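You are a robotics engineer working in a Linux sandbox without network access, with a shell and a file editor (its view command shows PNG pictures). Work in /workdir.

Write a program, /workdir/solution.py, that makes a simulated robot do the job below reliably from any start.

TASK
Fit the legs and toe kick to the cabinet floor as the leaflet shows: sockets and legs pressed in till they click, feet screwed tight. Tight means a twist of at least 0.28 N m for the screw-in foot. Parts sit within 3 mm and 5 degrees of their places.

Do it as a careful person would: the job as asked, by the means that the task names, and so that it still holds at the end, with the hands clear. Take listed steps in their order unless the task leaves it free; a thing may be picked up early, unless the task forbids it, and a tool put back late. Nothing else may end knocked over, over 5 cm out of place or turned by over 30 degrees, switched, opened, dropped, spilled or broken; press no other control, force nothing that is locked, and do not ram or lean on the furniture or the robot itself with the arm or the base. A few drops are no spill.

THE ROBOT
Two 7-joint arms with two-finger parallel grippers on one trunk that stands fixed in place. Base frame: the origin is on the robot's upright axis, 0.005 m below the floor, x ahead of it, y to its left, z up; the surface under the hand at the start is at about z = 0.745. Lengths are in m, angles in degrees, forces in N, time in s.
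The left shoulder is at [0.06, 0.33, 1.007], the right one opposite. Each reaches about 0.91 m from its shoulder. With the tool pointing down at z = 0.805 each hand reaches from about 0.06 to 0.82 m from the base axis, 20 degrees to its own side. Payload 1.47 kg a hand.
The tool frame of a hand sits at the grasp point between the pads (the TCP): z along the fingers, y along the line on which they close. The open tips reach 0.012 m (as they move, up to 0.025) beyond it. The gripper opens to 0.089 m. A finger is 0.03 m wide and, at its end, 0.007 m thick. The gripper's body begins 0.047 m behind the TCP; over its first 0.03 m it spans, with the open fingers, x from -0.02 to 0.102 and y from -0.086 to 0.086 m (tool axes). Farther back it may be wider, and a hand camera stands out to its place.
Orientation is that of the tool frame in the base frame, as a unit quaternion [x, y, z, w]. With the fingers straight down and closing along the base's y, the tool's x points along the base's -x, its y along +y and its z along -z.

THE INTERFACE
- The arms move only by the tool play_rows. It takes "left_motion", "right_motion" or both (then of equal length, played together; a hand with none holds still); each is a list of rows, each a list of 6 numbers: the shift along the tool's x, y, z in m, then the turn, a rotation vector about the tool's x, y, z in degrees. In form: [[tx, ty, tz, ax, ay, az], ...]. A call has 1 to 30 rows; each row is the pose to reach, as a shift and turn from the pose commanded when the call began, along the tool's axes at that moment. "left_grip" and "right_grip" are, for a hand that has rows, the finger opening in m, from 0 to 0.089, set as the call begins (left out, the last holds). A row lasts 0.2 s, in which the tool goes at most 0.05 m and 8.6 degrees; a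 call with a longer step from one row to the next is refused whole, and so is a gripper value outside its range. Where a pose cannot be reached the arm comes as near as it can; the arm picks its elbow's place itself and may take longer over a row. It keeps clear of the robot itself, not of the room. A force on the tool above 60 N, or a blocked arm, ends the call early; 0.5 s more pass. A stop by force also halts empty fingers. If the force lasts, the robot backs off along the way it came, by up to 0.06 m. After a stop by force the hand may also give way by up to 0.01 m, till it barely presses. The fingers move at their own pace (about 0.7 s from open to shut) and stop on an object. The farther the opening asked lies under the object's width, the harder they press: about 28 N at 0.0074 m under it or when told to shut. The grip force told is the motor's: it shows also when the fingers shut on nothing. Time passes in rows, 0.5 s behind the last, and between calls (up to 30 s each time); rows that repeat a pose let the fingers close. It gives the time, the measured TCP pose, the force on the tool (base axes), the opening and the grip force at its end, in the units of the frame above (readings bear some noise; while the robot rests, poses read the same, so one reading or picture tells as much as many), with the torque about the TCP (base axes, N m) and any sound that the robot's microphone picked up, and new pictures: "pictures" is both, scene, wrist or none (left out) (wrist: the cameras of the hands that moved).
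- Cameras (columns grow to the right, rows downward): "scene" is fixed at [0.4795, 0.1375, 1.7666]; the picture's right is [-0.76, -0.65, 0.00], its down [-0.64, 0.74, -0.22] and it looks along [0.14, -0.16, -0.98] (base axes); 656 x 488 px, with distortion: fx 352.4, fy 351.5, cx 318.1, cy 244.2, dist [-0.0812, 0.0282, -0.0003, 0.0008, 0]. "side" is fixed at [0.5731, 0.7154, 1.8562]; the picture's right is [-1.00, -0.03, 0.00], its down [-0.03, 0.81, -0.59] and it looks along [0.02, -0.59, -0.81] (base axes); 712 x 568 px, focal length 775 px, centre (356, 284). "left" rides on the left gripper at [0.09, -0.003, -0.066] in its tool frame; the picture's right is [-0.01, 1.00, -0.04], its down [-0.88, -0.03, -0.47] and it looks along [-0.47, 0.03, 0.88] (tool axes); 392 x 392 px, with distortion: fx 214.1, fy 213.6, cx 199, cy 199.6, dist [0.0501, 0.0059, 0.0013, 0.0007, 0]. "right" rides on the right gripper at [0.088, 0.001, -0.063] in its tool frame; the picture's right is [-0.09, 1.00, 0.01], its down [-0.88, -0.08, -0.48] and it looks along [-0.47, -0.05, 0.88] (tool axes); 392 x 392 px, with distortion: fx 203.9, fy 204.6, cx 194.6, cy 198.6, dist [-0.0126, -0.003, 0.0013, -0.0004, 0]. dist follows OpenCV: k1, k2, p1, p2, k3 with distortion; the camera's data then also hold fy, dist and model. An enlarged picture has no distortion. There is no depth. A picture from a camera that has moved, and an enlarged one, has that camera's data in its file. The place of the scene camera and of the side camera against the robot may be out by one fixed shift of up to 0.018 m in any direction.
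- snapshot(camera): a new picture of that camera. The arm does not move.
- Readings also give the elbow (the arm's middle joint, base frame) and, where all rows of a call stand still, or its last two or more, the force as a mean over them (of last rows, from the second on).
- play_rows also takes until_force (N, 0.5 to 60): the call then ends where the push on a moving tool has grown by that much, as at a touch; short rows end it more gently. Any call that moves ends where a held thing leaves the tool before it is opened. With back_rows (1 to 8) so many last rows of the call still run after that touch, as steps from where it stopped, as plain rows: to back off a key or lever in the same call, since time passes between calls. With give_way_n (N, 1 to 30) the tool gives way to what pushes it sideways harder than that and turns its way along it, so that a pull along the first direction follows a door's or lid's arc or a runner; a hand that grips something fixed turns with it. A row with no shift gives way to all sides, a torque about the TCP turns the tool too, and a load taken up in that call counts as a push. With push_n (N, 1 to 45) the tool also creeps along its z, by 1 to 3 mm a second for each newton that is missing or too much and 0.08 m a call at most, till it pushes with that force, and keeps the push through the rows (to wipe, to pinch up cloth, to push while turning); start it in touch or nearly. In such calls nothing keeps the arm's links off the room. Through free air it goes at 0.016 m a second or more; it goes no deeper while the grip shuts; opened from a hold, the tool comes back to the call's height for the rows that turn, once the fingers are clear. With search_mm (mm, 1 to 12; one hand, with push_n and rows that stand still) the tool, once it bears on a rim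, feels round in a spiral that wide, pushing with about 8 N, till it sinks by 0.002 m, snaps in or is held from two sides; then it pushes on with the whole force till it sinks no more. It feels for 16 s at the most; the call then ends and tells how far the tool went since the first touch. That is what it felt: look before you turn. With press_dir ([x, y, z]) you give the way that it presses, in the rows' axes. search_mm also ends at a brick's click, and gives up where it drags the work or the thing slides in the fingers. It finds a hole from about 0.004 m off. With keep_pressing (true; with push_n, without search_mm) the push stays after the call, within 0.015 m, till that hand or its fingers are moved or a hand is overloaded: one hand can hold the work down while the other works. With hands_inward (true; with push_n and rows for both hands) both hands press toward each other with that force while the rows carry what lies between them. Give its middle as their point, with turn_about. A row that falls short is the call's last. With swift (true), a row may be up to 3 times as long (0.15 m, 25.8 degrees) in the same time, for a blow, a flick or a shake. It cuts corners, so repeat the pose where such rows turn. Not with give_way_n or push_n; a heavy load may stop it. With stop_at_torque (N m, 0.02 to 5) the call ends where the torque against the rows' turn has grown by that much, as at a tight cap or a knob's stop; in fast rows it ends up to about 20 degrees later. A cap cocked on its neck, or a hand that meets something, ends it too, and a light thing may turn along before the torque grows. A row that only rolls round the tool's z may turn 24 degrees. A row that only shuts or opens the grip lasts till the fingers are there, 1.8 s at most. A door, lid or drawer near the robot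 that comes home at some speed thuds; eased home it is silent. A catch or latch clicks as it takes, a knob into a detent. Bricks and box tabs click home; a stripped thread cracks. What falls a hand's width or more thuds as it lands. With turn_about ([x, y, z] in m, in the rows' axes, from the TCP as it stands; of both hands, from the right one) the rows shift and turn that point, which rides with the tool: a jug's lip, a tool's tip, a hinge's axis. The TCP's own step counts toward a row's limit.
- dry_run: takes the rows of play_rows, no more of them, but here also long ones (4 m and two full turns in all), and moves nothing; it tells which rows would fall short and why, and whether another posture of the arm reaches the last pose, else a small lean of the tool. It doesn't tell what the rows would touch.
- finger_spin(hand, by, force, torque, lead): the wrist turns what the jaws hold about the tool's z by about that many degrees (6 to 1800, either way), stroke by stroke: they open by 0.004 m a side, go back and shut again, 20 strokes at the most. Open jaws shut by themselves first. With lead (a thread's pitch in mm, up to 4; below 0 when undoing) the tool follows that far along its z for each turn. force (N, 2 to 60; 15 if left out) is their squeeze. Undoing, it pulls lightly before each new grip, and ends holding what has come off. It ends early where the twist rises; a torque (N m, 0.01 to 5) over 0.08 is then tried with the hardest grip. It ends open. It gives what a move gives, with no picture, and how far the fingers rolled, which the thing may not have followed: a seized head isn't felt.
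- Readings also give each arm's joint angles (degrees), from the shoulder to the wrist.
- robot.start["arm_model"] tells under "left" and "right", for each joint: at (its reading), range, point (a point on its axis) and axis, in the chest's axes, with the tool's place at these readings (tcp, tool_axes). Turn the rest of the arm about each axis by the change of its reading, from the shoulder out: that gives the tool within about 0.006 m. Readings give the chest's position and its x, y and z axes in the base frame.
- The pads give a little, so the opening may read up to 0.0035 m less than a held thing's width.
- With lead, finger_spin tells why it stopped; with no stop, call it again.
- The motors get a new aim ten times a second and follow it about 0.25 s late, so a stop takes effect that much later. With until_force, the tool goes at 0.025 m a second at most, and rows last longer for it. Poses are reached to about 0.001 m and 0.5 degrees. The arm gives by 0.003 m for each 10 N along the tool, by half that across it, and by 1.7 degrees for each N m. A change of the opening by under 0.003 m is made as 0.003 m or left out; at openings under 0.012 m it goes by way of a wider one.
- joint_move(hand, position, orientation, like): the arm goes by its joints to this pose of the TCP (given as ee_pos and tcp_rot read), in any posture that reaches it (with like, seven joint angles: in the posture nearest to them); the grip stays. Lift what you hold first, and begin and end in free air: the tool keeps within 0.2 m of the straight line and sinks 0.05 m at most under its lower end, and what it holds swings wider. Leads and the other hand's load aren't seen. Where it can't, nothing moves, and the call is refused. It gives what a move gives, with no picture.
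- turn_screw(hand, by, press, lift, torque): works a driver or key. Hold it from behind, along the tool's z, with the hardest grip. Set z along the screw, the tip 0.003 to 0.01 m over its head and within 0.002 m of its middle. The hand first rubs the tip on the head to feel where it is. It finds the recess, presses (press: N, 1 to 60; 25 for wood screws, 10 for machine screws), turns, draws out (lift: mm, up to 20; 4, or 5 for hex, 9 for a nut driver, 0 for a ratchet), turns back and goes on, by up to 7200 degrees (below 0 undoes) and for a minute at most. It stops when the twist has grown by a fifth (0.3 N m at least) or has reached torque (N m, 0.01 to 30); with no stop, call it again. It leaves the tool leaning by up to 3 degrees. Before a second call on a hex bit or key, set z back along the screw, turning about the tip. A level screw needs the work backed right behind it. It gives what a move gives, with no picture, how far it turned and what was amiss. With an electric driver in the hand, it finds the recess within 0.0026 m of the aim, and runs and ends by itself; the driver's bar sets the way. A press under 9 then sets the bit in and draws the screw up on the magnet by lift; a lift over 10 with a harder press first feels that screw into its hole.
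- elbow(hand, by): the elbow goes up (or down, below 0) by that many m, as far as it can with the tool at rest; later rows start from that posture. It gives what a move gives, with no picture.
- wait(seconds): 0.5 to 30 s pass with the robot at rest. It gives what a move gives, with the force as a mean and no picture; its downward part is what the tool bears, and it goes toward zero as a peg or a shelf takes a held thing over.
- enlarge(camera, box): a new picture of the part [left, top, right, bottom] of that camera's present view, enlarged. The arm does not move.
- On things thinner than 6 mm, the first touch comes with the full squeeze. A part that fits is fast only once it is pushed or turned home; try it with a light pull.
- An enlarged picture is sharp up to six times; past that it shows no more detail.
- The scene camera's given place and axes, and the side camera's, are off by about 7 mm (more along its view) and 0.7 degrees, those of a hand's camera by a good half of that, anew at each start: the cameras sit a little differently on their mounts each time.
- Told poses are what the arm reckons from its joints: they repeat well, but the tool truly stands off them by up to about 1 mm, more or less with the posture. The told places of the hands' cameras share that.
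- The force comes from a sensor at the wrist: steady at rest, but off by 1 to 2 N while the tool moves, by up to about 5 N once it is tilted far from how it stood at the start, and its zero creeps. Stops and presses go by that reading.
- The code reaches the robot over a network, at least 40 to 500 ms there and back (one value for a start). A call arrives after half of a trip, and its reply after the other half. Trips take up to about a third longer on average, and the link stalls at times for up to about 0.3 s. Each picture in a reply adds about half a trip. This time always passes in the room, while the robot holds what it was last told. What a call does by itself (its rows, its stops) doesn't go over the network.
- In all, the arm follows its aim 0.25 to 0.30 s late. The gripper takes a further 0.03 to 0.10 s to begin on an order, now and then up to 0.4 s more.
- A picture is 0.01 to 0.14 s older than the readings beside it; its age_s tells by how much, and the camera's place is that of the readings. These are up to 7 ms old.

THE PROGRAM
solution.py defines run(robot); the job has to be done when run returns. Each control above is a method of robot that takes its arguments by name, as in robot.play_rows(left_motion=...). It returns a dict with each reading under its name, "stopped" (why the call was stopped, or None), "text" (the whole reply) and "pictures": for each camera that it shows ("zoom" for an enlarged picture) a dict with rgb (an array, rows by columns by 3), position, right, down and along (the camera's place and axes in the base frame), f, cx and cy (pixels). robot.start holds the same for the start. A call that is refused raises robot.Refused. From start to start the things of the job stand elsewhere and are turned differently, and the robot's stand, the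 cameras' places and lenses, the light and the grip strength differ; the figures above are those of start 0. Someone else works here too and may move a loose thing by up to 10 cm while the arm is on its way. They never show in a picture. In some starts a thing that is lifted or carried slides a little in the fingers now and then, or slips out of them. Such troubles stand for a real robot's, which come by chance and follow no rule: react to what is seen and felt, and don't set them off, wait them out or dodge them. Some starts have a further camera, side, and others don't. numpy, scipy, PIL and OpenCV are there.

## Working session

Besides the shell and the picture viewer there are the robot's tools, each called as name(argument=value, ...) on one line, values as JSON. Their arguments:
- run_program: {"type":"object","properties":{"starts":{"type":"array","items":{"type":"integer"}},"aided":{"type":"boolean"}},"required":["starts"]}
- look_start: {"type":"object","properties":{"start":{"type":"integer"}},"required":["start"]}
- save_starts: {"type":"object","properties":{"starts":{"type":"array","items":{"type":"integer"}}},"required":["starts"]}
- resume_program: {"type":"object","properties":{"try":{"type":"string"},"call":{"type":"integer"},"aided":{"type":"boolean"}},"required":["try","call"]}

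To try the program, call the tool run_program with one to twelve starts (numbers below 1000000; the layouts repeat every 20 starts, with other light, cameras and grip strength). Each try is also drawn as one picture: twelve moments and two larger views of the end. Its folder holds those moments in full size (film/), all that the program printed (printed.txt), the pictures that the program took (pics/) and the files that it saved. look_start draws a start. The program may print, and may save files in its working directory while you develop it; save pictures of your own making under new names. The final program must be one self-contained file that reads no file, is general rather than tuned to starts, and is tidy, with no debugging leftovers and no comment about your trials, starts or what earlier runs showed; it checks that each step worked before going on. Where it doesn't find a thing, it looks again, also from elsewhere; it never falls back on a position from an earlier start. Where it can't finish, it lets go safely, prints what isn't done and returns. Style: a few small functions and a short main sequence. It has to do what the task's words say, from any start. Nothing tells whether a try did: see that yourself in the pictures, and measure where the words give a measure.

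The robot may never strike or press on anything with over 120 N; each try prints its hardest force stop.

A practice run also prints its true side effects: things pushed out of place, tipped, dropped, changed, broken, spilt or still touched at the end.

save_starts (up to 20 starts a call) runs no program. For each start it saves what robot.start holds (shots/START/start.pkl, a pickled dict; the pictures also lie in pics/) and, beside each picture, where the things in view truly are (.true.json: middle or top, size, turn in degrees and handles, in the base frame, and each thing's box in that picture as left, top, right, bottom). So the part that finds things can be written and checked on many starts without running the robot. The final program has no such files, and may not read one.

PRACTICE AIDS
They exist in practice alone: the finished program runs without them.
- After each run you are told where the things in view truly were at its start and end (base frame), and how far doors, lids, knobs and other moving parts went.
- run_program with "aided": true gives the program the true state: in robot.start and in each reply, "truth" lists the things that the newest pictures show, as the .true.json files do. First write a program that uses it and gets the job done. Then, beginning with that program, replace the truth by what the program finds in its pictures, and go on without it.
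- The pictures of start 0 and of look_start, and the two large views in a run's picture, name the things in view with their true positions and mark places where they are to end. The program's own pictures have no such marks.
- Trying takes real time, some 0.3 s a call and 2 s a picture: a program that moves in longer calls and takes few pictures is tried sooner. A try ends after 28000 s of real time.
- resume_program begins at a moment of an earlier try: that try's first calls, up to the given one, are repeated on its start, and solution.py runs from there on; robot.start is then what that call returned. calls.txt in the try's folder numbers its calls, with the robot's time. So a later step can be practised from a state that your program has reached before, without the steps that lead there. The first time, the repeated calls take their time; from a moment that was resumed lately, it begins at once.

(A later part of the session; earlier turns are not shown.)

```bash
cd /workdir; ./build.sh; cat build.sh; tail -5 solution.py
```

```text
#!/bin/sh
cd /workdir; if [ "$1" = final ]; then cat src/*.py > solution.py; else cat src/*.py dev/hook.py > solution.py; fi
n=$(ls runs | tail -1 | cut -c1-3 | sed 's/^0*//'); cat src/*.py dev/hook.py > builds/$(printf %03d $((n+1))).py
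python3 -c "import ast;ast.parse(open('solution.py').read())"
    _R = robot if hasattr(type(robot), 'replay') else _Rec(robot); t = _time.time()
    try: _run(_R)
    except Exception: print(_tb.format_exc())
    print('calls', _R.n, 'sim', _R.t, 'real', round(_time.time() - t), 'cpu', round(_time.process_time()))
ROUNDS = 7
```

run_program(starts=[60,61,62,63,64,65,66,67,68,69,70,71], aided=true)

```text
start 60: the program ran to its end; ended at 935 s after 498 calls; force stops 0; side effects: none; picture: runs/026_start60/film.png
truly, at the start (base frame, m): cabinet floor panel middle [0.521, -0.009, 0.754], turned 180.0 degrees; toe kick middle [0.723, -0.021, 0.81], turned -98.0 degrees; leg socket middle [0.565, 0.294, 0.775], turned 86.0 degrees; leg socket middle [0.557, 0.187, 0.775], turned 86.0 degrees; leg socket middle [0.473, 0.3, 0.775], turned 86.0 degrees; leg socket middle [0.465, 0.194, 0.775], turned 86.0 degrees; cabinet leg middle [0.581, -0.273, 0.789], turned -148.0 degrees; cabinet leg middle [0.572, -0.364, 0.789], turned 157.0 degrees; cabinet leg middle [0.7, -0.273, 0.785], turned -85.0 degrees; cabinet leg middle [0.794, -0.344, 0.762], turned -152.0 degrees; screw-in foot middle [0.421, -0.256, 0.77], turned -57.0 degrees; screw-in foot middle [0.411, -0.347, 0.77], turned 114.0 degrees; screw-in foot middle [0.51, -0.265, 0.77], turned 157.0 degrees; screw-in foot middle [0.509, -0.443, 0.764], turned 48.0 degrees; leg parts board middle [0.515, -0.312, 0.756], turned -96.0 degrees; leg socket parts board middle [0.515, 0.244, 0.756], turned -94.0 degrees
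truly, at the end (base frame, m): cabinet floor panel middle [0.524, 0.001, 0.754], turned 175.0 degrees; toe kick middle [0.52, -0.053, 0.806], turned 175.0 degrees; leg socket middle [0.43, -0.032, 0.771], turned -5.0 degrees; leg socket middle [0.621, 0.075, 0.771], turned 175.0 degrees; leg socket middle [0.61, -0.048, 0.771], turned -5.0 degrees; leg socket middle [0.441, 0.091, 0.771], turned -5.0 degrees; cabinet leg middle [0.441, 0.091, 0.807], turned -112.0 degrees; cabinet leg middle [0.61, -0.048, 0.807], turned -170.0 degrees; cabinet leg middle [0.621, 0.075, 0.807], turned -66.0 degrees; cabinet leg middle [0.43, -0.032, 0.807], turned 24.0 degrees; screw-in foot middle [0.441, 0.091, 0.85], turned 163.0 degrees; screw-in foot middle [0.621, 0.075, 0.85], turned -18.0 degrees; screw-in foot middle [0.43, -0.032, 0.85], turned 20.0 degrees; screw-in foot middle [0.61, -0.048, 0.85], turned -81.0 degrees; leg parts board middle [0.515, -0.312, 0.756], turned -96.0 degrees
[498] All parts are fitted.
[498] calls 498 sim 935.1 real 1276 cpu 101

start 61: the program ran to its end; ended at 1193 s after 674 calls; force stops 0; side effects: none; picture: runs/026_start61/film.png
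truly, at the start (base frame, m): cabinet floor panel middle [0.361, 0.011, 0.755], turned -178.0 degrees; toe kick middle [0.563, 0.045, 0.812], turned -82.0 degrees; leg socket middle [0.422, 0.376, 0.777], turned 94.0 degrees; leg socket middle [0.461, 0.224, 0.777], turned -131.0 degrees; leg socket middle [0.33, 0.369, 0.777], turned 94.0 degrees; leg socket middle [0.253, 0.257, 0.764], turned 23.0 degrees; cabinet leg middle [0.46, -0.203, 0.79], turned -62.0 degrees; cabinet leg middle [0.366, -0.419, 0.764], turned 51.0 degrees; cabinet leg middle [0.519, -0.362, 0.764], turned -12.0 degrees; cabinet leg middle [0.583, -0.184, 0.764], turned 76.0 degrees; screw-in foot middle [0.298, -0.205, 0.772], turned -82.0 degrees; screw-in foot middle [0.299, -0.297, 0.772], turned 118.0 degrees; screw-in foot middle [0.388, -0.204, 0.772], turned -45.0 degrees; screw-in foot middle [0.39, -0.296, 0.772], turned 93.0 degrees; toe kick parts board middle [0.578, 0.047, 0.765], turned -82.0 degrees; leg parts board middle [0.399, -0.25, 0.757], turned -89.0 degrees
truly, at the end (base frame, m): cabinet floor panel middle [0.356, 0.01, 0.755], turned -178.0 degrees; toe kick middle [0.358, -0.044, 0.808], turned -179.0 degrees; leg socket middle [0.448, -0.029, 0.773], turned 1.0 degrees; leg socket middle [0.444, 0.094, 0.773], turned 2.0 degrees; leg socket middle [0.264, 0.089, 0.773], turned -178.0 degrees; leg socket middle [0.267, -0.034, 0.773], turned -179.0 degrees; cabinet leg middle [0.264, 0.089, 0.809], turned -16.0 degrees; cabinet leg middle [0.267, -0.034, 0.809], turned 32.0 degrees; cabinet leg middle [0.448, -0.029, 0.809], turned -75.0 degrees; cabinet leg middle [0.444, 0.094, 0.809], turned -31.0 degrees; screw-in foot middle [0.267, -0.034, 0.852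], turned -22.0 degrees; screw-in foot middle [0.264, 0.089, 0.852], turned 104.0 degrees; screw-in foot middle [0.448, -0.029, 0.852], turned 26.0 degrees; screw-in foot middle [0.444, 0.094, 0.852], turned 175.0 degrees; leg socket parts board middle [0.381, 0.319, 0.757], turned -86.0 degrees; yellow cloth middle [0.568, 0.613, 0.769], its own corners [[0.468, 0.554, 0.747], [0.567, 0.588, 0.747], [0.691, 0.699, 0.747], [0.552, 0.552, 0.747]], 25% lying open
[240] Setback: the leg has twisted in the hand
[372] REFUSED 372 joint_move it found no way there; nothing moved
[427] drop
[674] All parts are fitted.
[674] calls 674 sim 1192.7 real 1594 cpu 155

start 62: the program ran to its end; ended at 1353 s after 619 calls; force stops 0; side effects: none; picture: runs/026_start62/film.png
truly, at the start (base frame, m): cabinet floor panel middle [0.389, -0.017, 0.758], turned -103.0 degrees; toe kick middle [0.584, -0.042, 0.809], turned -92.0 degrees; leg socket middle [0.426, 0.318, 0.777], turned 94.0 degrees; leg socket middle [0.433, 0.22, 0.777], turned 94.0 degrees; leg socket middle [0.342, 0.312, 0.777], turned 94.0 degrees; leg socket middle [0.349, 0.214, 0.777], turned 94.0 degrees; cabinet leg middle [0.478, -0.486, 0.765], turned 153.0 degrees; cabinet leg middle [0.384, -0.477, 0.765], turned 104.0 degrees; cabinet leg middle [0.631, -0.304, 0.765], turned -36.0 degrees; cabinet leg middle [0.589, -0.408, 0.765], turned 87.0 degrees; screw-in foot middle [0.324, -0.279, 0.773], turned 126.0 degrees; screw-in foot middle [0.325, -0.364, 0.773], turned 139.0 degrees; screw-in foot middle [0.404, -0.216, 0.767], turned -118.0 degrees; screw-in foot middle [0.407, -0.363, 0.773], turned 2.0 degrees; toe kick parts board middle [0.599, -0.042, 0.766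], turned -92.0 degrees; leg socket parts board middle [0.388, 0.266, 0.76], turned -86.0 degrees
truly, at the end (base frame, m): cabinet floor panel middle [0.389, -0.018, 0.758], turned -111.0 degrees; toe kick middle [0.436, -0.035, 0.805], turned -110.0 degrees; leg socket middle [0.29, -0.068, 0.774], turned 69.0 degrees; leg socket middle [0.454, 0.046, 0.774], turned 69.0 degrees; leg socket middle [0.395, -0.108, 0.774], turned 69.0 degrees; leg socket middle [0.349, 0.086, 0.774], turned 69.0 degrees; cabinet leg middle [0.395, -0.108, 0.807], turned 41.0 degrees; cabinet leg middle [0.29, -0.068, 0.807], turned 39.0 degrees; cabinet leg middle [0.454, 0.046, 0.807], turned -33.0 degrees; cabinet leg middle [0.349, 0.086, 0.807], turned -89.0 degrees; screw-in foot middle [0.29, -0.068, 0.846], turned -129.0 degrees; screw-in foot middle [0.454, 0.046, 0.846], turned -44.0 degrees; screw-in foot middle [0.349, 0.086, 0.846], turned 95.0 degrees; screw-in foot middle [0.395, -0.108, 0.846], turned 107.0 degrees; leg parts board middle [0.416, -0.321, 0.76], turned -90.0 degrees; yellow cloth middle [0.591, 0.54, 0.772], its own corners [[0.491, 0.482, 0.75], [0.59, 0.515, 0.75], [0.715, 0.626, 0.75], [0.574, 0.479, 0.75]], 25% lying open
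[268] drop
[472] Setback: the foot has slid in the fingers and may be askew
[619] All parts are fitted.
[619] calls 619 sim 1352.6 real 1632 cpu 132

start 63: the program ran to its end; ended at 1331 s after 706 calls; force stops 0; side effects: none; picture: runs/026_start63/film.png
truly, at the start (base frame, m): cabinet floor panel middle [0.441, 0.01, 0.739], turned -92.0 degrees; toe kick middle [0.653, -0.017, 0.795], turned 81.0 degrees; leg socket middle [0.508, 0.345, 0.76], turned 104.0 degrees; leg socket middle [0.534, 0.244, 0.76], turned 104.0 degrees; leg socket middle [0.421, 0.323, 0.76], turned 104.0 degrees; leg socket middle [0.371, 0.212, 0.748], turned 90.0 degrees; cabinet leg middle [0.535, -0.252, 0.773], turned 130.0 degrees; cabinet leg middle [0.46, -0.445, 0.747], turned 168.0 degrees; cabinet leg middle [0.691, -0.394, 0.747], turned 84.0 degrees; cabinet leg middle [0.599, -0.34, 0.773], turned 164.0 degrees; screw-in foot middle [0.376, -0.258, 0.755], turned -47.0 degrees; screw-in foot middle [0.38, -0.349, 0.755], turned -61.0 degrees; screw-in foot middle [0.464, -0.255, 0.755], turned -61.0 degrees; screw-in foot middle [0.532, -0.413, 0.749], turned -11.0 degrees; leg parts board middle [0.476, -0.299, 0.741], turned -88.0 degrees; leg socket parts board middle [0.477, 0.284, 0.741], turned -76.0 degrees
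truly, at the end (base frame, m): cabinet floor panel middle [0.437, 0.014, 0.739], turned -96.0 degrees; toe kick middle [0.49, 0.009, 0.791], turned -96.0 degrees; leg socket middle [0.467, -0.078, 0.757], turned 84.0 degrees; leg socket middle [0.486, 0.097, 0.757], turned 84.0 degrees; leg socket middle [0.348, -0.066, 0.757], turned 84.0 degrees; leg socket middle [0.366, 0.11, 0.757], turned 84.0 degrees; cabinet leg middle [0.486, 0.097, 0.792], turned 160.0 degrees; cabinet leg middle [0.366, 0.11, 0.792], turned 38.0 degrees; cabinet leg middle [0.467, -0.078, 0.792], turned 55.0 degrees; cabinet leg middle [0.348, -0.066, 0.792], turned -156.0 degrees; screw-in foot middle [0.486, 0.097, 0.834], turned -157.0 degrees; screw-in foot middle [0.366, 0.11, 0.834], turned 50.0 degrees; screw-in foot middle [0.467, -0.078, 0.834], turned -179.0 degrees; screw-in foot middle [0.348, -0.066, 0.834], turned -93.0 degrees; leg parts board middle [0.476, -0.3, 0.741], turned -88.0 degrees
[216] Setback: the leg did not click
[291] Setback: the leg is not where it was
[333] Setback: the leg is not where it was
[706] All parts are fitted.
[706] calls 706 sim 1330.6 real 1698 cpu 225

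start 64: the program ran to its end; ended at 1244 s after 660 calls; force stops 0; side effects: none; picture: runs/026_start64/film.png
truly, at the start (base frame, m): cabinet floor panel middle [0.414, -0.026, 0.74], turned -89.0 degrees; toe kick middle [0.634, 0.011, 0.794], turned 87.0 degrees; leg socket middle [0.446, 0.328, 0.761], turned 94.0 degrees; leg socket middle [0.453, 0.228, 0.761], turned 94.0 degrees; leg socket middle [0.359, 0.322, 0.761], turned 94.0 degrees; leg socket middle [0.366, 0.222, 0.761], turned 94.0 degrees; cabinet leg middle [0.486, -0.196, 0.748], turned 15.0 degrees; cabinet leg middle [0.511, -0.352, 0.773], turned 0.0 degrees; cabinet leg middle [0.622, -0.43, 0.748], turned -28.0 degrees; cabinet leg middle [0.667, -0.306, 0.748], turned -158.0 degrees; screw-in foot middle [0.357, -0.266, 0.756], turned -13.0 degrees; screw-in foot middle [0.358, -0.353, 0.756], turned -156.0 degrees; screw-in foot middle [0.442, -0.265, 0.756], turned -73.0 degrees; screw-in foot middle [0.487, -0.465, 0.75], turned -165.0 degrees; leg parts board middle [0.452, -0.309, 0.742], turned -89.0 degrees; leg socket parts board middle [0.406, 0.275, 0.742], turned -86.0 degrees
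truly, at the end (base frame, m): cabinet floor panel middle [0.409, -0.025, 0.74], turned -91.0 degrees; toe kick middle [0.461, -0.025, 0.79], turned -91.0 degrees; leg socket middle [0.447, -0.111, 0.757], turned 89.0 degrees; leg socket middle [0.449, 0.059, 0.757], turned 89.0 degrees; leg socket middle [0.331, -0.109, 0.757], turned -91.0 degrees; leg socket middle [0.334, 0.061, 0.757], turned 89.0 degrees; cabinet leg middle [0.331, -0.109, 0.791], turned 29.0 degrees; cabinet leg middle [0.449, 0.059, 0.791], turned 56.0 degrees; cabinet leg middle [0.447, -0.111, 0.791], turned 68.0 degrees; cabinet leg middle [0.334, 0.061, 0.791], turned 45.0 degrees; screw-in foot middle [0.331, -0.109, 0.832], turned -70.0 degrees; screw-in foot middle [0.334, 0.061, 0.832], turned 13.0 degrees; screw-in foot middle [0.447, -0.111, 0.832], turned -126.0 degrees; screw-in foot middle [0.449, 0.059, 0.832], turned -177.0 degrees; leg parts board middle [0.452, -0.309, 0.742], turned -90.0 degrees; leg socket parts board middle [0.406, 0.275, 0.742], turned -86.0 degrees
[282] REFUSED 282 joint_move it found no way there; nothing moved
[290] REFUSED 290 joint_move it found no way there; nothing moved
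[296] Setback: the seat is not where it was
[576] Setback: the foot has twisted in the hand
[660] All parts are fitted.
[660] calls 660 sim 1244.1 real 1576 cpu 194

start 65: the program ran to its end; ended at 960 s after 524 calls; force stops 0; side effects: none; picture: runs/026_start65/film.png
truly, at the start (base frame, m): cabinet floor panel middle [0.49, -0.028, 0.74], turned -86.0 degrees; toe kick middle [0.715, -0.002, 0.796], turned -94.0 degrees; leg socket middle [0.568, 0.336, 0.762], turned 97.0 degrees; leg socket middle [0.581, 0.23, 0.762], turned 97.0 degrees; leg socket middle [0.476, 0.325, 0.762], turned 97.0 degrees; leg socket middle [0.489, 0.219, 0.762], turned 97.0 degrees; cabinet leg middle [0.56, -0.464, 0.748], turned 50.0 degrees; cabinet leg middle [0.64, -0.338, 0.775], turned 153.0 degrees; cabinet leg middle [0.802, -0.247, 0.748], turned -72.0 degrees; cabinet leg middle [0.662, -0.415, 0.771], turned 24.0 degrees; screw-in foot middle [0.474, -0.253, 0.756], turned 77.0 degrees; screw-in foot middle [0.478, -0.345, 0.756], turned 44.0 degrees; screw-in foot middle [0.565, -0.249, 0.756], turned -74.0 degrees; screw-in foot middle [0.569, -0.341, 0.756], turned 105.0 degrees; leg parts board middle [0.577, -0.294, 0.742], turned -87.0 degrees; leg socket parts board middle [0.528, 0.277, 0.742], turned -83.0 degrees
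truly, at the end (base frame, m): cabinet floor panel middle [0.481, -0.022, 0.74], turned -88.0 degrees; toe kick middle [0.536, -0.02, 0.792], turned -88.0 degrees; leg socket middle [0.525, -0.11, 0.758], turned 92.0 degrees; leg socket middle [0.396, 0.066, 0.758], turned 92.0 degrees; leg socket middle [0.402, -0.115, 0.758], turned 92.0 degrees; leg socket middle [0.519, 0.07, 0.758], turned 92.0 degrees; cabinet leg middle [0.402, -0.115, 0.794], turned 42.0 degrees; cabinet leg middle [0.396, 0.066, 0.794], turned -163.0 degrees; cabinet leg middle [0.525, -0.11, 0.794], turned 51.0 degrees; cabinet leg middle [0.519, 0.07, 0.794], turned 74.0 degrees; screw-in foot middle [0.402, -0.115, 0.837], turned -94.0 degrees; screw-in foot middle [0.519, 0.07, 0.837], turned -125.0 degrees; screw-in foot middle [0.525, -0.11, 0.837], turned 70.0 degrees; screw-in foot middle [0.396, 0.066, 0.837], turned -49.0 degrees
[233] REFUSED 233 joint_move it found no way there; nothing moved
[524] All parts are fitted.
[524] calls 524 sim 959.5 real 1338 cpu 116

start 66: the program ran to its end; ended at 988 s after 534 calls; force stops 0; side effects: none; picture: runs/026_start66/film.png
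truly, at the start (base frame, m): cabinet floor panel middle [0.475, -0.044, 0.757], turned -83.0 degrees; toe kick middle [0.663, 0.0, 0.815], turned -84.0 degrees; leg socket middle [0.501, 0.366, 0.779], turned 96.0 degrees; leg socket middle [0.512, 0.257, 0.779], turned 96.0 degrees; leg socket middle [0.406, 0.357, 0.779], turned 96.0 degrees; leg socket middle [0.417, 0.247, 0.779], turned 96.0 degrees; cabinet leg middle [0.516, -0.436, 0.765], turned -166.0 degrees; cabinet leg middle [0.615, -0.425, 0.765], turned 83.0 degrees; cabinet leg middle [0.802, -0.233, 0.765], turned 82.0 degrees; cabinet leg middle [0.794, -0.34, 0.765], turned -113.0 degrees; screw-in foot middle [0.427, -0.255, 0.773], turned 115.0 degrees; screw-in foot middle [0.435, -0.35, 0.773], turned 88.0 degrees; screw-in foot middle [0.519, -0.248, 0.773], turned 133.0 degrees; screw-in foot middle [0.527, -0.342, 0.773], turned 131.0 degrees; leg parts board middle [0.534, -0.294, 0.759], turned -85.0 degrees; toe kick parts board middle [0.679, 0.002, 0.766], turned -84.0 degrees
truly, at the end (base frame, m): cabinet floor panel middle [0.473, -0.042, 0.757], turned -83.0 degrees; toe kick middle [0.529, -0.036, 0.81], turned -83.0 degrees; leg socket middle [0.525, -0.13, 0.775], turned 96.0 degrees; leg socket middle [0.504, 0.055, 0.775], turned 97.0 degrees; leg socket middle [0.399, -0.144, 0.775], turned 97.0 degrees; leg socket middle [0.378, 0.041, 0.775], turned 97.0 degrees; cabinet leg middle [0.525, -0.13, 0.812], turned 66.0 degrees; cabinet leg middle [0.378, 0.041, 0.812], turned 51.0 degrees; cabinet leg middle [0.504, 0.055, 0.812], turned -53.0 degrees; cabinet leg middle [0.399, -0.144, 0.812], turned 13.0 degrees; screw-in foot middle [0.378, 0.041, 0.856], turned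 133.0 degrees; screw-in foot middle [0.504, 0.055, 0.856], turned 61.0 degrees; screw-in foot middle [0.525, -0.13, 0.856], turned 89.0 degrees; screw-in foot middle [0.399, -0.144, 0.856], turned 85.0 degrees; leg socket parts board middle [0.459, 0.307, 0.759], turned -84.0 degrees; yellow cloth middle [0.643, 0.578, 0.77], its own corners [[0.547, 0.512, 0.748], [0.643, 0.553, 0.748], [0.759, 0.673, 0.748], [0.63, 0.516, 0.748]], 25% lying open
[262] REFUSED 262 joint_move it found no way there; nothing moved
[534] All parts are fitted.
[534] calls 534 sim 988.1 real 1352 cpu 97

start 67: the program ran to its end; ended at 1130 s after 562 calls; force stops 0; side effects: none; picture: runs/026_start67/film.png
truly, at the start (base frame, m): cabinet floor panel middle [0.473, 0.076, 0.751], turned 11.0 degrees; toe kick middle [0.701, 0.105, 0.809], turned -77.0 degrees; leg socket middle [0.518, 0.43, 0.773], turned 93.0 degrees; leg socket middle [0.523, 0.32, 0.773], turned 93.0 degrees; leg socket middle [0.423, 0.425, 0.773], turned 93.0 degrees; leg socket middle [0.428, 0.316, 0.773], turned 93.0 degrees; cabinet leg middle [0.594, -0.147, 0.787], turned -173.0 degrees; cabinet leg middle [0.602, -0.241, 0.787], turned 162.0 degrees; cabinet leg middle [0.767, -0.165, 0.76], turned 70.0 degrees; cabinet leg middle [0.665, -0.235, 0.787], turned 110.0 degrees; screw-in foot middle [0.428, -0.162, 0.768], turned -18.0 degrees; screw-in foot middle [0.437, -0.256, 0.768], turned -26.0 degrees; screw-in foot middle [0.52, -0.153, 0.768], turned -130.0 degrees; screw-in foot middle [0.584, -0.334, 0.762], turned 174.0 degrees; leg parts board middle [0.535, -0.199, 0.753], turned -85.0 degrees; leg socket parts board middle [0.473, 0.373, 0.753], turned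 -87.0 degrees
truly, at the end (base frame, m): cabinet floor panel middle [0.473, 0.079, 0.751], turned 9.0 degrees; toe kick middle [0.464, 0.135, 0.804], turned 9.0 degrees; leg socket middle [0.577, 0.01, 0.769], turned 9.0 degrees; leg socket middle [0.557, 0.135, 0.769], turned -171.0 degrees; leg socket middle [0.394, -0.018, 0.769], turned 9.0 degrees; leg socket middle [0.375, 0.106, 0.769], turned -171.0 degrees; cabinet leg middle [0.557, 0.135, 0.806], turned -156.0 degrees; cabinet leg middle [0.394, -0.018, 0.806], turned -167.0 degrees; cabinet leg middle [0.375, 0.106, 0.806], turned -45.0 degrees; cabinet leg middle [0.577, 0.01, 0.806], turned 135.0 degrees; screw-in foot middle [0.394, -0.018, 0.85], turned 42.0 degrees; screw-in foot middle [0.375, 0.106, 0.85], turned 46.0 degrees; screw-in foot middle [0.577, 0.01, 0.85], turned -72.0 degrees; screw-in foot middle [0.557, 0.135, 0.85], turned -95.0 degrees; leg socket parts board middle [0.473, 0.373, 0.753], turned -87.0 degrees
[562] All parts are fitted.
[562] calls 562 sim 1129.6 real 1538 cpu 102

start 68: the program ran to its end; ended at 1085 s after 521 calls; force stops 0; side effects: none; picture: runs/026_start68/film.png
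truly, at the start (base frame, m): cabinet floor panel middle [0.436, 0.032, 0.754], turned -97.0 degrees; toe kick middle [0.634, 0.004, 0.811], turned -93.0 degrees; leg socket middle [0.564, 0.34, 0.776], turned 66.0 degrees; leg socket middle [0.52, 0.241, 0.776], turned 66.0 degrees; leg socket middle [0.478, 0.378, 0.776], turned 66.0 degrees; leg socket middle [0.434, 0.279, 0.776], turned 66.0 degrees; cabinet leg middle [0.523, -0.236, 0.789], turned 24.0 degrees; cabinet leg middle [0.509, -0.329, 0.789], turned -6.0 degrees; cabinet leg middle [0.687, -0.29, 0.762], turned -172.0 degrees; cabinet leg middle [0.668, -0.41, 0.762], turned 6.0 degrees; screw-in foot middle [0.36, -0.211, 0.771], turned -49.0 degrees; screw-in foot middle [0.346, -0.304, 0.771], turned -34.0 degrees; screw-in foot middle [0.451, -0.225, 0.771], turned 81.0 degrees; screw-in foot middle [0.506, -0.425, 0.764], turned 157.0 degrees; leg parts board middle [0.454, -0.273, 0.756], turned -99.0 degrees; leg socket parts board middle [0.499, 0.31, 0.756], turned -114.0 degrees
truly, at the end (base frame, m): cabinet floor panel middle [0.434, 0.034, 0.754], turned -97.0 degrees; toe kick middle [0.487, 0.027, 0.809], turned -97.0 degrees; leg socket middle [0.464, -0.062, 0.772], turned -97.0 degrees; leg socket middle [0.486, 0.12, 0.772], turned -97.0 degrees; leg socket middle [0.34, -0.047, 0.772], turned -97.0 degrees; leg socket middle [0.362, 0.135, 0.772], turned -97.0 degrees; cabinet leg middle [0.486, 0.12, 0.808], turned 65.0 degrees; cabinet leg middle [0.34, -0.047, 0.808], turned 31.0 degrees; cabinet leg middle [0.464, -0.062, 0.808], turned 23.0 degrees; cabinet leg middle [0.362, 0.135, 0.808], turned -45.0 degrees; screw-in foot middle [0.486, 0.12, 0.852], turned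 114.0 degrees; screw-in foot middle [0.362, 0.135, 0.852], turned 109.0 degrees; screw-in foot middle [0.464, -0.062, 0.852], turned -139.0 degrees; screw-in foot middle [0.34, -0.047, 0.852], turned -27.0 degrees; leg socket parts board middle [0.499, 0.31, 0.756], turned -114.0 degrees; leg parts board middle [0.454, -0.273, 0.756], turned -99.0 degrees
[521] All parts are fitted.
[521] calls 521 sim 1084.4 real 1396 cpu 95

start 69: the program ran to its end; ended at 1248 s after 557 calls; force stops 0; side effects: none; picture: runs/026_start69/film.png
truly, at the start (base frame, m): cabinet floor panel middle [0.491, -0.044, 0.743], turned -103.0 degrees; toe kick middle [0.685, -0.109, 0.797], turned -96.0 degrees; leg socket middle [0.6, 0.257, 0.764], turned 71.0 degrees; leg socket middle [0.568, 0.16, 0.764], turned 71.0 degrees; leg socket middle [0.516, 0.285, 0.764], turned 71.0 degrees; leg socket middle [0.423, 0.181, 0.755], turned 71.0 degrees; cabinet leg middle [0.551, -0.318, 0.777], turned 90.0 degrees; cabinet leg middle [0.541, -0.407, 0.777], turned -58.0 degrees; cabinet leg middle [0.606, -0.525, 0.751], turned -68.0 degrees; cabinet leg middle [0.707, -0.362, 0.751], turned -38.0 degrees; screw-in foot middle [0.396, -0.3, 0.759], turned 65.0 degrees; screw-in foot middle [0.386, -0.389, 0.759], turned 150.0 degrees; screw-in foot middle [0.472, -0.235, 0.753], turned 5.0 degrees; screw-in foot middle [0.454, -0.487, 0.753], turned 133.0 degrees; leg parts board middle [0.487, -0.356, 0.745], turned -97.0 degrees; leg socket parts board middle [0.542, 0.223, 0.745], turned -109.0 degrees
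truly, at the end (base frame, m): cabinet floor panel middle [0.495, -0.044, 0.743], turned -109.0 degrees; toe kick middle [0.545, -0.06, 0.793], turned -109.0 degrees; leg socket middle [0.504, -0.139, 0.76], turned -109.0 degrees; leg socket middle [0.561, 0.025, 0.76], turned 71.0 degrees; leg socket middle [0.449, 0.064, 0.76], turned -109.0 degrees; leg socket middle [0.392, -0.1, 0.76], turned 71.0 degrees; cabinet leg middle [0.449, 0.064, 0.795], turned 127.0 degrees; cabinet leg middle [0.561, 0.025, 0.795], turned -23.0 degrees; cabinet leg middle [0.392, -0.1, 0.795], turned 17.0 degrees; cabinet leg middle [0.504, -0.139, 0.795], turned 1.0 degrees; screw-in foot middle [0.392, -0.1, 0.836], turned 28.0 degrees; screw-in foot middle [0.449, 0.064, 0.836], turned 154.0 degrees; screw-in foot middle [0.561, 0.025, 0.836], turned 26.0 degrees; screw-in foot middle [0.504, -0.139, 0.836], turned 106.0 degrees; leg parts board middle [0.487, -0.356, 0.745], turned -97.0 degrees
[499] REFUSED 499 joint_move it found no way there; nothing moved
[501] REFUSED 501 joint_move it found no way there; nothing moved
[557] All parts are fitted.
[557] calls 557 sim 1247.7 real 1585 cpu 120

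start 70: the program ran to its end; ended at 934 s after 529 calls; force stops 0; side effects: none; picture: runs/026_start70/film.png
truly, at the start (base frame, m): cabinet floor panel middle [0.491, -0.064, 0.749], turned -96.0 degrees; toe kick middle [0.694, -0.094, 0.801], turned -107.0 degrees; leg socket middle [0.612, 0.25, 0.769], turned 73.0 degrees; leg socket middle [0.583, 0.156, 0.769], turned 73.0 degrees; leg socket middle [0.42, 0.242, 0.757], turned 107.0 degrees; leg socket middle [0.501, 0.181, 0.769], turned 73.0 degrees; cabinet leg middle [0.554, -0.503, 0.756], turned 47.0 degrees; cabinet leg middle [0.54, -0.409, 0.781], turned 81.0 degrees; cabinet leg middle [0.592, -0.32, 0.781], turned 139.0 degrees; cabinet leg middle [0.655, -0.472, 0.756], turned -164.0 degrees; screw-in foot middle [0.385, -0.332, 0.764], turned 166.0 degrees; screw-in foot middle [0.39, -0.417, 0.764], turned -69.0 degrees; screw-in foot middle [0.466, -0.522, 0.758], turned 136.0 degrees; screw-in foot middle [0.473, -0.413, 0.764], turned 33.0 degrees; leg parts board middle [0.481, -0.369, 0.751], turned -87.0 degrees; toe kick parts board middle [0.708, -0.098, 0.757], turned -107.0 degrees
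truly, at the end (base frame, m): cabinet floor panel middle [0.486, -0.063, 0.749], turned -96.0 degrees; toe kick middle [0.536, -0.068, 0.797], turned -96.0 degrees; leg socket middle [0.514, -0.15, 0.765], turned -96.0 degrees; leg socket middle [0.533, 0.016, 0.765], turned 84.0 degrees; leg socket middle [0.401, -0.137, 0.765], turned 84.0 degrees; leg socket middle [0.42, 0.029, 0.765], turned 84.0 degrees; cabinet leg middle [0.514, -0.15, 0.798], turned 13.0 degrees; cabinet leg middle [0.533, 0.016, 0.798], turned 129.0 degrees; cabinet leg middle [0.42, 0.029, 0.798], turned -180.0 degrees; cabinet leg middle [0.401, -0.137, 0.798], turned 39.0 degrees; screw-in foot middle [0.42, 0.029, 0.839], turned 147.0 degrees; screw-in foot middle [0.533, 0.016, 0.839], turned -71.0 degrees; screw-in foot middle [0.401, -0.137, 0.839], turned 131.0 degrees; screw-in foot middle [0.514, -0.15, 0.839], turned 12.0 degrees; leg parts board middle [0.481, -0.369, 0.751], turned -87.0 degrees
[529] All parts are fitted.
[529] calls 529 sim 934.4 real 1350 cpu 107

start 71: the program ran to its end; ended at 1081 s after 511 calls; force stops 0; side effects: none; picture: runs/026_start71/film.png
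truly, at the start (base frame, m): cabinet floor panel middle [0.445, 0.014, 0.749], turned -99.0 degrees; toe kick middle [0.657, 0.052, 0.802], turned -103.0 degrees; leg socket middle [0.537, 0.338, 0.769], turned 80.0 degrees; leg socket middle [0.519, 0.238, 0.769], turned 80.0 degrees; leg socket middle [0.372, 0.381, 0.757], turned 119.0 degrees; leg socket middle [0.433, 0.253, 0.769], turned 80.0 degrees; cabinet leg middle [0.533, -0.204, 0.782], turned 97.0 degrees; cabinet leg middle [0.519, -0.29, 0.782], turned -116.0 degrees; cabinet leg middle [0.712, -0.241, 0.756], turned -11.0 degrees; cabinet leg middle [0.683, -0.364, 0.756], turned -101.0 degrees; screw-in foot middle [0.381, -0.178, 0.764], turned 23.0 degrees; screw-in foot middle [0.367, -0.265, 0.764], turned 28.0 degrees; screw-in foot middle [0.466, -0.192, 0.764], turned 9.0 degrees; screw-in foot middle [0.517, -0.397, 0.758], turned 61.0 degrees; leg parts board middle [0.468, -0.237, 0.751], turned -100.0 degrees; leg socket parts board middle [0.485, 0.296, 0.751], turned -100.0 degrees
truly, at the end (base frame, m): cabinet floor panel middle [0.442, 0.017, 0.749], turned -100.0 degrees; toe kick middle [0.494, 0.009, 0.798], turned -100.0 degrees; leg socket middle [0.466, -0.074, 0.765], turned -100.0 degrees; leg socket middle [0.495, 0.095, 0.765], turned 80.0 degrees; leg socket middle [0.351, -0.054, 0.765], turned -100.0 degrees; leg socket middle [0.38, 0.115, 0.765], turned 80.0 degrees; cabinet leg middle [0.38, 0.115, 0.799], turned 128.0 degrees; cabinet leg middle [0.495, 0.095, 0.799], turned -70.0 degrees; cabinet leg middle [0.351, -0.054, 0.799], turned 36.0 degrees; cabinet leg middle [0.466, -0.074, 0.799], turned 50.0 degrees; screw-in foot middle [0.351, -0.054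, 0.84], turned 2.0 degrees; screw-in foot middle [0.495, 0.095, 0.84], turned 52.0 degrees; screw-in foot middle [0.466, -0.074, 0.84], turned 23.0 degrees; screw-in foot middle [0.38, 0.115, 0.84], turned 94.0 degrees; leg socket parts board middle [0.485, 0.296, 0.751], turned -100.0 degrees
[511] All parts are fitted.
[511] calls 511 sim 1081.1 real 1433 cpu 93
```

```bash
cd /workdir; cat dev/hook.py | head -70; cat dev/calls.py; cat dev/tr.py
```

```text
# ======== dev hook
import pickle as _pk, time as _time, traceback as _tb
np.set_printoptions(precision=4, suppress=True, linewidth=170)
class _Rec:
    def __init__(s, robot):
        s._r = robot; s.Refused = robot.Refused; s.start = robot.start; s._f = open('rec.pkl', 'wb'); s.n = 0; s.t = 0; s.truth = robot.start.get('truth'); s._put('start', {}, robot.start)
    def _put(s, name, k, r):
        if isinstance(r, dict):
            s.t = r.get('time_s', s.t); s.truth = r.get('truth') or s.truth
            r = {**r, 'pictures': {c: {**p, 'rgb': cv2.imencode('.png', p['rgb'])[1]} for c, p in (r.get('pictures') or {}).items()}}
        _pk.dump((name, k, r), s._f); s._f.flush()
    def __getattr__(s, name):
        def f(**k):
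            s.n += 1
            try: r = getattr(s._r, name)(**k)
            except s.Refused as e:
                s._put(name, k, str(e)); print('REFUSED', s.n, name, e); raise
            s._put(name, k, r)
            if 'out of reach' in r['text']: print('OUT OF REACH', s.n)
            if r.get('heard'): print('   heard', s.n, r['heard'])
            return r
        return f
def _wrap(cls, name, after):
    f = getattr(cls, name)
    def g(*a, **k):
        r = f(*a, **k); after(r, *a); return r
    setattr(cls, name, g)
_wrap(Fitter, 'survey', lambda r, s: print(f'[{_R.n}] survey s={s.bench.scale:.4f}', s.bench.panel.middle, *sorted(f'{p.kind[0]}{p.tilt:.0f}({p.middle[0]*1e3:.0f},{p.middle[1]*1e3:.0f},{(p.bottom-s.bench.table)*1e3:.0f})' for p in s.bench.loose)))
_wrap(Bench, 'next_move', lambda r, *a: print(f'[{_R.n} t={_R.t:.0f}]', r[0].arm.side, r[0].part.kind, r[0].part.middle[:2], '->', r[2], 'tilts', *[round(angle(o.tool[:3, 2], -UP)) for o in r[:2]]))
_fit = fit; _fits = open('fits.pkl', 'wb'); _F = []
_wrap(Fitter, '__init__', lambda r, s, *a: _F.append(s))
def fit(views, things, slack, axes=np.eye(3), *a, **k):
    import sys
    r = _fit(views, things, slack, axes, *a, **k); who = sys._getframe(1).f_code.co_name
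    if who[0] == '<': who = sys._getframe(2).f_code.co_name
    if who in ('pick', 'track_load', 'track_panel', 'find_open_end'):
        d = np.r_[(r[0].middle - things[0].middle) @ axes * 1e3, as_row(r[0].pose @ inverse(things[0].pose))[3:] @ axes]
        print(f'   {_R.n} {who} {r[1]:.2f}', *[f'{x:.1f}' for x in d])
        P = lambda t: (t.kind, t.pose); _pk.dump(dict(n=_R.n, who=who, things=[P(t) for t in things], got=P(r[0]), others=[P(t) for t in (a[0] if a else k.get('others', ()))], scale=_F[0].bench.scale, corr={x.side: x.correction for x in _F[0].arms}, fitted=[P(t) for t in [_F[0].bench.panel] + _F[0].bench.fitted]), _fits); _fits.flush()
        if hasattr(type(_R), 'replay'): _R.fits.append((_R.n, who, views, things, r[0], a[0] if a else k.get('others', ())))
    return r
_log = open('log.txt', 'w'); _print = print
def print(*a, **k):
    _print(*a, **k, file=_log, flush=True)
    if str(a[0])[:1].isupper() or a[0] == 'calls': _print(f'[{_R.n}]', ' '.join(map(str, a))[-600:] if 'Traceback' in str(a[0]) else 'drop' if 'left the tool' in str(a) else ' '.join(map(str, a))[:90])
def attempt(*steps):
    try:
        for step in steps: step()
    except (Setback, _R.Refused) as trouble: print("Setback:", trouble)
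    except Exception: print(_tb.format_exc())
_run = run
def run(robot):
    global _R
    _R = robot if hasattr(type(robot), 'replay') else _Rec(robot); t = _time.time()
    try: _run(_R)
    except Exception: print(_tb.format_exc())
    print('calls', _R.n, 'sim', _R.t, 'real', round(_time.time() - t), 'cpu', round(_time.process_time()))
ROUNDS = 7
import sys; sys.path[:0]=['/workdir/dev']
from rec import *
from scipy.spatial.transform import Rotation
np.set_printoptions(precision=1,suppress=True,linewidth=200)
R=records(int(sys.argv[1]))
for i in range(int(sys.argv[2]),min(int(sys.argv[3])+1,len(R))):
    n,k,r=R[i]
    if not isinstance(r,dict): print(i,n,r); continue
    h=k.get('hand') or k.get('camera') or ('left' if 'left_motion' in k else 'right')
    if n in('snapshot','enlarge'): print(i,n,h); continue
    m=k.get(h+'_motion'); z=Rotation.from_quat(r[h+'_tcp_rot']).as_matrix()[:,2]
    print(i,n[:5],h[0],f't={r["time_s"]:.0f}',len(m) if m else '',{a.split('_')[-1]:round(b,3) for a,b in k.items() if isinstance(b,(int,float))} or '',np.array(r[h+'_ee_pos'])*1e3,'tilt%.0f'%np.degrees(np.arccos(min(1,-z[2]))),'F',np.array(r[h+'_ft_force']),'w%.1f'%(r[h+'_grip_width']*1e3),r.get('heard') or '',(r['stopped'] or '')[25:70], *([np.round(r[h+'_joint angles']).astype(int)] if len(sys.argv)>4 else []))
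import sys; sys.path[:0]=['/workdir/dev']
from rec import *
# usage: tr.py START namepart CALL [CALL..] -> truth (mm, tilt) of things with that name at those calls
R=records(int(sys.argv[1]))
for i in map(int,sys.argv[3:]):
    T=next(r['truth'] for _,_,r in R[i::-1] if isinstance(r,dict) and r.get('truth'))
    print(i,*['(%.0f %.0f %.0f t%d y%d)'%(*np.array(t['centre'])*1e3,t['tilt'],t['yaw']) for t in T if sys.argv[2] in t['name'] and 'board' not in t['name'].replace(sys.argv[2],'')])
```

```bash
cd /workdir; python3 dev/calls.py 63 185 218 | cut -c1-220 | head -50; grep -n -E "^\[(1[6-9][0-9]|2[0-9][0-9]|3[0-9][0-9])\]" runs/026_start63/log.txt | cut -c1-200 | head -70
```

```text
185 play_ r t=327 1 {'grip': 0.047} [404.5  -9.2 786.6] tilt15 F [ 0.4 -1.  -1. ] w47.3  
186 play_ r t=328 3  [404.2  -9.  831.4] tilt15 F [ 0.5 -1.  -1.3] w47.3  
187 play_ l t=330 1 {'grip': 0.047} [ 299.7  559.6 1056.5] tilt0 F [ 0.4 -0.2 -0.5] w47.3  
188 joint r t=333   [ 489.5 -322.5  940.5] tilt7 F [ 0.4 -0.2 -0.8] w47.3  
189 joint r t=334   [ 299.9 -559.4 1056.8] tilt0 F [ 0.3 -0.1 -0.8] w47.3  
190 joint l t=336   [462.6 329.5 957.9] tilt28 F [ 0.3 -0.2 -0.6] w47.3  
191 joint l t=339   [435.2  39.5 839. ] tilt52 F [-0.1  0.1 -0.2] w47.3  
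192 snapshot left
193 play_ l t=340 2  [438.   40.2 819.4] tilt52 F [ 0.3  0.2 -0.1] w47.3  
194 play_ l t=343 12 {'force': 6} [438.9  41.  779.8] tilt52 F [-0.1  0.  -0.2] w47.3  
195 play_ l t=344 1 {'grip': 0.0} [438.9  41.  779.8] tilt52 F [ 0.   0.1 -0.4] w33.2  
196 play_ l t=346 2  [438.1  40.9 809.3] tilt52 F [-0.1  0.  -0.7] w33.2  
197 joint l t=350   [369.4  87.5 887.1] tilt38 F [ 0.3 -0.5 -0.7] w33.2  
198 snapshot left
199 play_ l t=351 2  [367.9  89.6 881.3] tilt38 F [ 0.3 -0.6 -0.7] w33.2  
200 play_ l t=355 25 {'force': 4} [368.1  89.3 846.7] tilt38 F [ 0.   0.  -0.1] w33.2  and): the force on the tool changed by as muc
201 play_ l t=357 3  [372.1  96.5 861.9] tilt38 F [-0.1 -0.7 -0.8] w33.2  
202 snapshot left
203 play_ l t=358 2  [371.4  96.7 852.6] tilt38 F [ 0.5 -0.4 -0.9] w33.2  
204 play_ l t=359 2  [372.2  96.  849.6] tilt38 F [ 0.  -0.2 -1. ] w33.2  
205 play_ l t=362 14 {'force': 11} [372.1  96.6 824.7] tilt38 F [ 0.6 -0.8  0.7] w33.2  
206 play_ l t=363 1 {'grip': 0.047} [372.1  96.6 824.6] tilt38 F [ 0.2 -0.3 -0.4] w47.7  
207 play_ l t=364 3  [371.7  96.9 869.5] tilt38 F [ 0.2 -0.4 -0.4] w47.7  
208 play_ l t=366 1 {'grip': 0.0} [371.8  96.9 869.6] tilt38 F [ 0.4 -0.3 -0.4] w0.0  
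209 play_ l t=367 2  [371.5  97.2 890.2] tilt38 F [ 0.  -0.2 -1. ] w0.0  
210 joint l t=368   [360.7 103.8 896. ] tilt0 F [ 0.   0.  -1.1] w0.0  
211 snapshot left
212 play_ l t=370 3  [359.7 104.1 861.9] tilt0 F [ 0.  -0.2 -0.6] w0.0  
213 play_ l t=371 3 {'force': 4} [360.5 104.  856.6] tilt0 F [ 0.3  0.3 -0.4] w0.0  
214 play_ l t=375 23 {'force': 44} [360.1 103.8 855.1] tilt0 F [-0.9  0.8  4.1] w0.0  and): the force on the tool changed by as muc
215 play_ l t=380 26 {'force': 53} [360.  102.7 855.3] tilt0 F [-1.6  1.   3. ] w0.0  and): the force on the tool changed by as muc
216 play_ l t=381 3  [359.6 101.9 894.4] tilt0 F [ 0.4 -0.2 -0.7] w0.0  
217 play_ l t=382 1 {'grip': 0.013} [359.7 101.7 894.5] tilt1 F [ 0.3  0.1 -0.4] w12.8  
218 play_ l t=384 4  [359.9 101.7 954.9] tilt0 F [ 0.4 -0.4 -0.3] w12.8  
112:[258] survey s=1.0043 [0.4364 0.0125 0.7392] f0(376,-259,3) f0(379,-347,6) f0(464,-254,5) f0(532,-412,-1) l0(534,-251,3) l0(598,-339,3) l90(419,-701,14) l90(690,-393,1) t0(626,-13,22)
145:[329] survey s=1.0043 [0.4363 0.0127 0.7392] f0(376,-258,6) f0(379,-348,6) f0(464,-254,5) f0(531,-412,-1) l0(534,-251,3) l0(598,-339,-2) l90(345,-712,12) t0(626,-13,22)
162:[373] survey s=1.0043 [0.4359 0.0127 0.7392] f0(376,-258,6) f0(379,-349,3) f0(464,-254,5) f0(531,-412,-1) l0(534,-251,4) l0(598,-339,3) l180(360,103,21) t0(626,-13,22)
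```

```bash
cd /workdir; sed -n 75,185p runs/026_start63/log.txt | grep -v track_panel | cut -c1-190
```

```text
[170 t=287] right leg [ 0.4588 -0.4444] -> None tilts 21 15
   175 pick 0.82 -0.8 0.5 -0.0 0.0 0.0 -0.1
   down 0 -0.6
   down 0 -0.6
   down 0 -0.6
   down 0 -0.6
[186 t=328] left leg [0.4177 0.0118] -> 2 tilts 52 38
   192 pick 0.71 2.9 1.3 0.1 -0.0 -0.0 -0.4
   down 0 0.4
   down 0 0.4
   down 0 0.4
   down 0 0.4
   gauge -0.1 [ 0.   0.  -0.1]
   202 track_load 0.62 -0.8 0.2 -0.0 0.0 -0.0 -0.6
   gap leg 2 [ 0.3 -0.1  0.1]
Setback: the leg did not click
   kick 2 [(0.38, 0), (0.76, 0)]
   250 find_open_end 0.84 0.3 1.1 0.0 0.0 0.0 0.0
   bore 0.178
   252 find_open_end 0.90 -0.4 0.1 0.0 0.0 0.0 -0.5
   bore 0.409
   254 find_open_end 0.51 5.6 1.2 0.0 0.0 0.0 5.3
   bore 0.238
   256 find_open_end 0.02 12.0 0.0 0.0 0.0 0.0 -0.5
   bore 0.135
   258 find_open_end 0.03 -4.4 6.6 0.0 -0.0 0.0 -2.3
   bore 0.005
[258] survey s=1.0043 [0.4364 0.0125 0.7392] f0(376,-259,3) f0(379,-347,6) f0(464,-254,5) f0(532,-412,-1) l0(534,-251,3) l0(598,-339,3) l90(419,-701,14) l90(690,-393,1) t0(626,-13,22)
[258 t=468] right leg [ 0.6898 -0.3932] -> 1 tilts 52 38
   262 pick 0.83 0.4 0.1 -0.1 0.0 0.0 0.1
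   down 0 -0.1
   down 0 -0.1
   down 0 -0.1
   down 0 -0.1
   gauge 0.5 [-0.7  1.4  0.6]
   274 track_load 0.79 1.5 -0.8 -0.0 -0.0 -0.1 -0.4
   gap leg 1 [ 0.7 -0.1  1. ]
   heard 286 snap
[287 t=520] right leg [ 0.419  -0.7013] -> 3 tilts 45 45
   291 pick 0.24 1.9 11.4 0.0 0.0 0.0 -22.7
Setback: the leg is not where it was
   kick 2 [(0.47, 0), (0.79, 0)]
   322 find_open_end 0.74 0.0 0.8 0.0 0.0 0.0 -0.5
   bore 0.546
   324 find_open_end 0.30 2.6 -11.4 0.0 -0.0 -0.0 0.0
   bore 0.094
   326 find_open_end 0.07 6.6 -9.8 0.0 -0.0 0.0 6.0
   bore 0.111
   329 find_open_end 0.71 -2.6 0.1 0.0 -0.0 0.0 3.2
   bore 0.173
[329] survey s=1.0043 [0.4363 0.0127 0.7392] f0(376,-258,6) f0(379,-348,6) f0(464,-254,5) f0(531,-412,-1) l0(534,-251,3) l0(598,-339,-2) l90(345,-712,12) t0(626,-13,22)
[329 t=614] right leg [ 0.3447 -0.7122] -> 3 tilts 52 38
   333 pick 0.02 0.9 8.6 0.0 -0.0 0.0 -1.5
Setback: the leg is not where it was
   kick 2 [(0.48, 0), (0.78, 0)]
   364 find_open_end 0.86 0.0 -0.0 0.0 0.0 0.0 -4.1
   bore 0.516
   366 find_open_end 0.48 6.6 1.9 0.0 0.0 0.0 -5.4
   bore 0.142
   368 find_open_end 0.53 6.2 1.6 0.0 0.0 0.0 9.7
   bore 0.165
   373 find_open_end 0.64 0.3 -0.4 0.0 0.0 0.0 -3.4
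   bore 0.038
[373] survey s=1.0043 [0.4359 0.0127 0.7392] f0(376,-258,6) f0(379,-349,3) f0(464,-254,5) f0(531,-412,-1) l0(534,-251,4) l0(598,-339,3) l180(360,103,21) t0(626,-13,22)
[373 t=711] left leg [0.3598 0.1033] -> None tilts 64 26
   377 pick 0.62 -0.5 -0.1 0.0 0.0 0.0 0.1
   down 0 -0.3
   down 0 -0.3
   down 0 -0.3
   down 0 -0.3
[388 t=749] left leg [0.4159 0.0135] -> 2 tilts 52 38
   394 pick 0.83 -2.1 1.5 -0.0 0.0 0.0 0.1
   down 0 -0.4
   down 0 -0.4
   down 0 -0.4
   down 0 -0.4
   gauge 0.6 [ 1.1 -0.4 -0.3]
   405 track_load 0.53 0.6 -0.4 -0.0 -0.0 0.0 0.7
   gap leg 2 [ 0.1 -0.5  1. ]
   heard 417 snap
[418 t=795] right leg [ 0.5981 -0.3387] -> 3 tilts 0 0
```

```bash
cd /workdir; python3 dev/tr.py 63 "cabinet leg" 60 175 192 198 202 211 258 329 373 | cut -c1-200; head -16 runs/026_start63/log.txt | cut -c1-250
```

```text
60 (535 -252 773 t0 y130) (460 -445 747 t90 y168) (691 -394 747 t90 y84) (599 -340 773 t0 y164)
175 (535 -252 773 t0 y130) (460 -445 747 t90 y168) (691 -394 747 t90 y84) (599 -340 773 t0 y164)
192 (535 -252 773 t0 y130) (421 13 765 t90 y148) (691 -394 747 t90 y84) (599 -340 773 t0 y164)
198 (535 -252 773 t0 y130) (357 95 854 t180 y-44) (691 -394 747 t90 y84) (599 -340 773 t0 y164)
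202 (535 -252 773 t0 y130) (360 104 829 t180 y-44) (691 -394 747 t90 y84) (599 -340 773 t0 y164)
211 (535 -252 773 t0 y130) (359 104 792 t180 y-44) (691 -394 747 t90 y84) (599 -340 773 t0 y164)
258 (535 -252 773 t0 y130) (360 104 792 t180 y-44) (691 -394 747 t90 y84) (599 -340 773 t0 y164)
329 (535 -252 773 t0 y130) (360 103 792 t180 y-44) (473 -78 792 t0 y58) (599 -340 773 t0 y164)
373 (535 -252 773 t0 y130) (360 103 792 t180 y-44) (473 -78 792 t0 y58) (599 -340 773 t0 y164)
   56 track_panel 0.88 0.6 -0.2 0.0 0.0 0.0 -0.0
   56 track_panel 0.88 0.6 -0.2 0.0 0.0 0.0 -0.0
   56 track_panel 0.88 -1.5 0.7 0.0 0.0 0.0 -0.0
   56 track_panel 0.88 -1.5 0.7 0.0 0.0 0.0 -0.0
   kick 2 [(0.36, 0), (0.68, 0)]
   61 find_open_end 0.84 0.0 1.4 0.0 0.0 -0.0 -0.1
   bore 0.175
   63 find_open_end 0.85 -1.2 0.7 0.0 0.0 0.0 -0.4
   bore 0.067
   68 find_open_end 0.76 0.1 0.1 0.0 0.0 0.0 -0.4
   bore 0.052
   73 find_open_end 0.83 1.9 0.5 0.0 0.0 0.0 2.0
   bore 0.489
   75 find_open_end 0.45 7.9 -0.3 0.0 0.0 0.0 -1.3
   bore 0.145
   77 find_open_end 0.41 7.9 -0.3 0.0 0.0 0.0 -1.3
```

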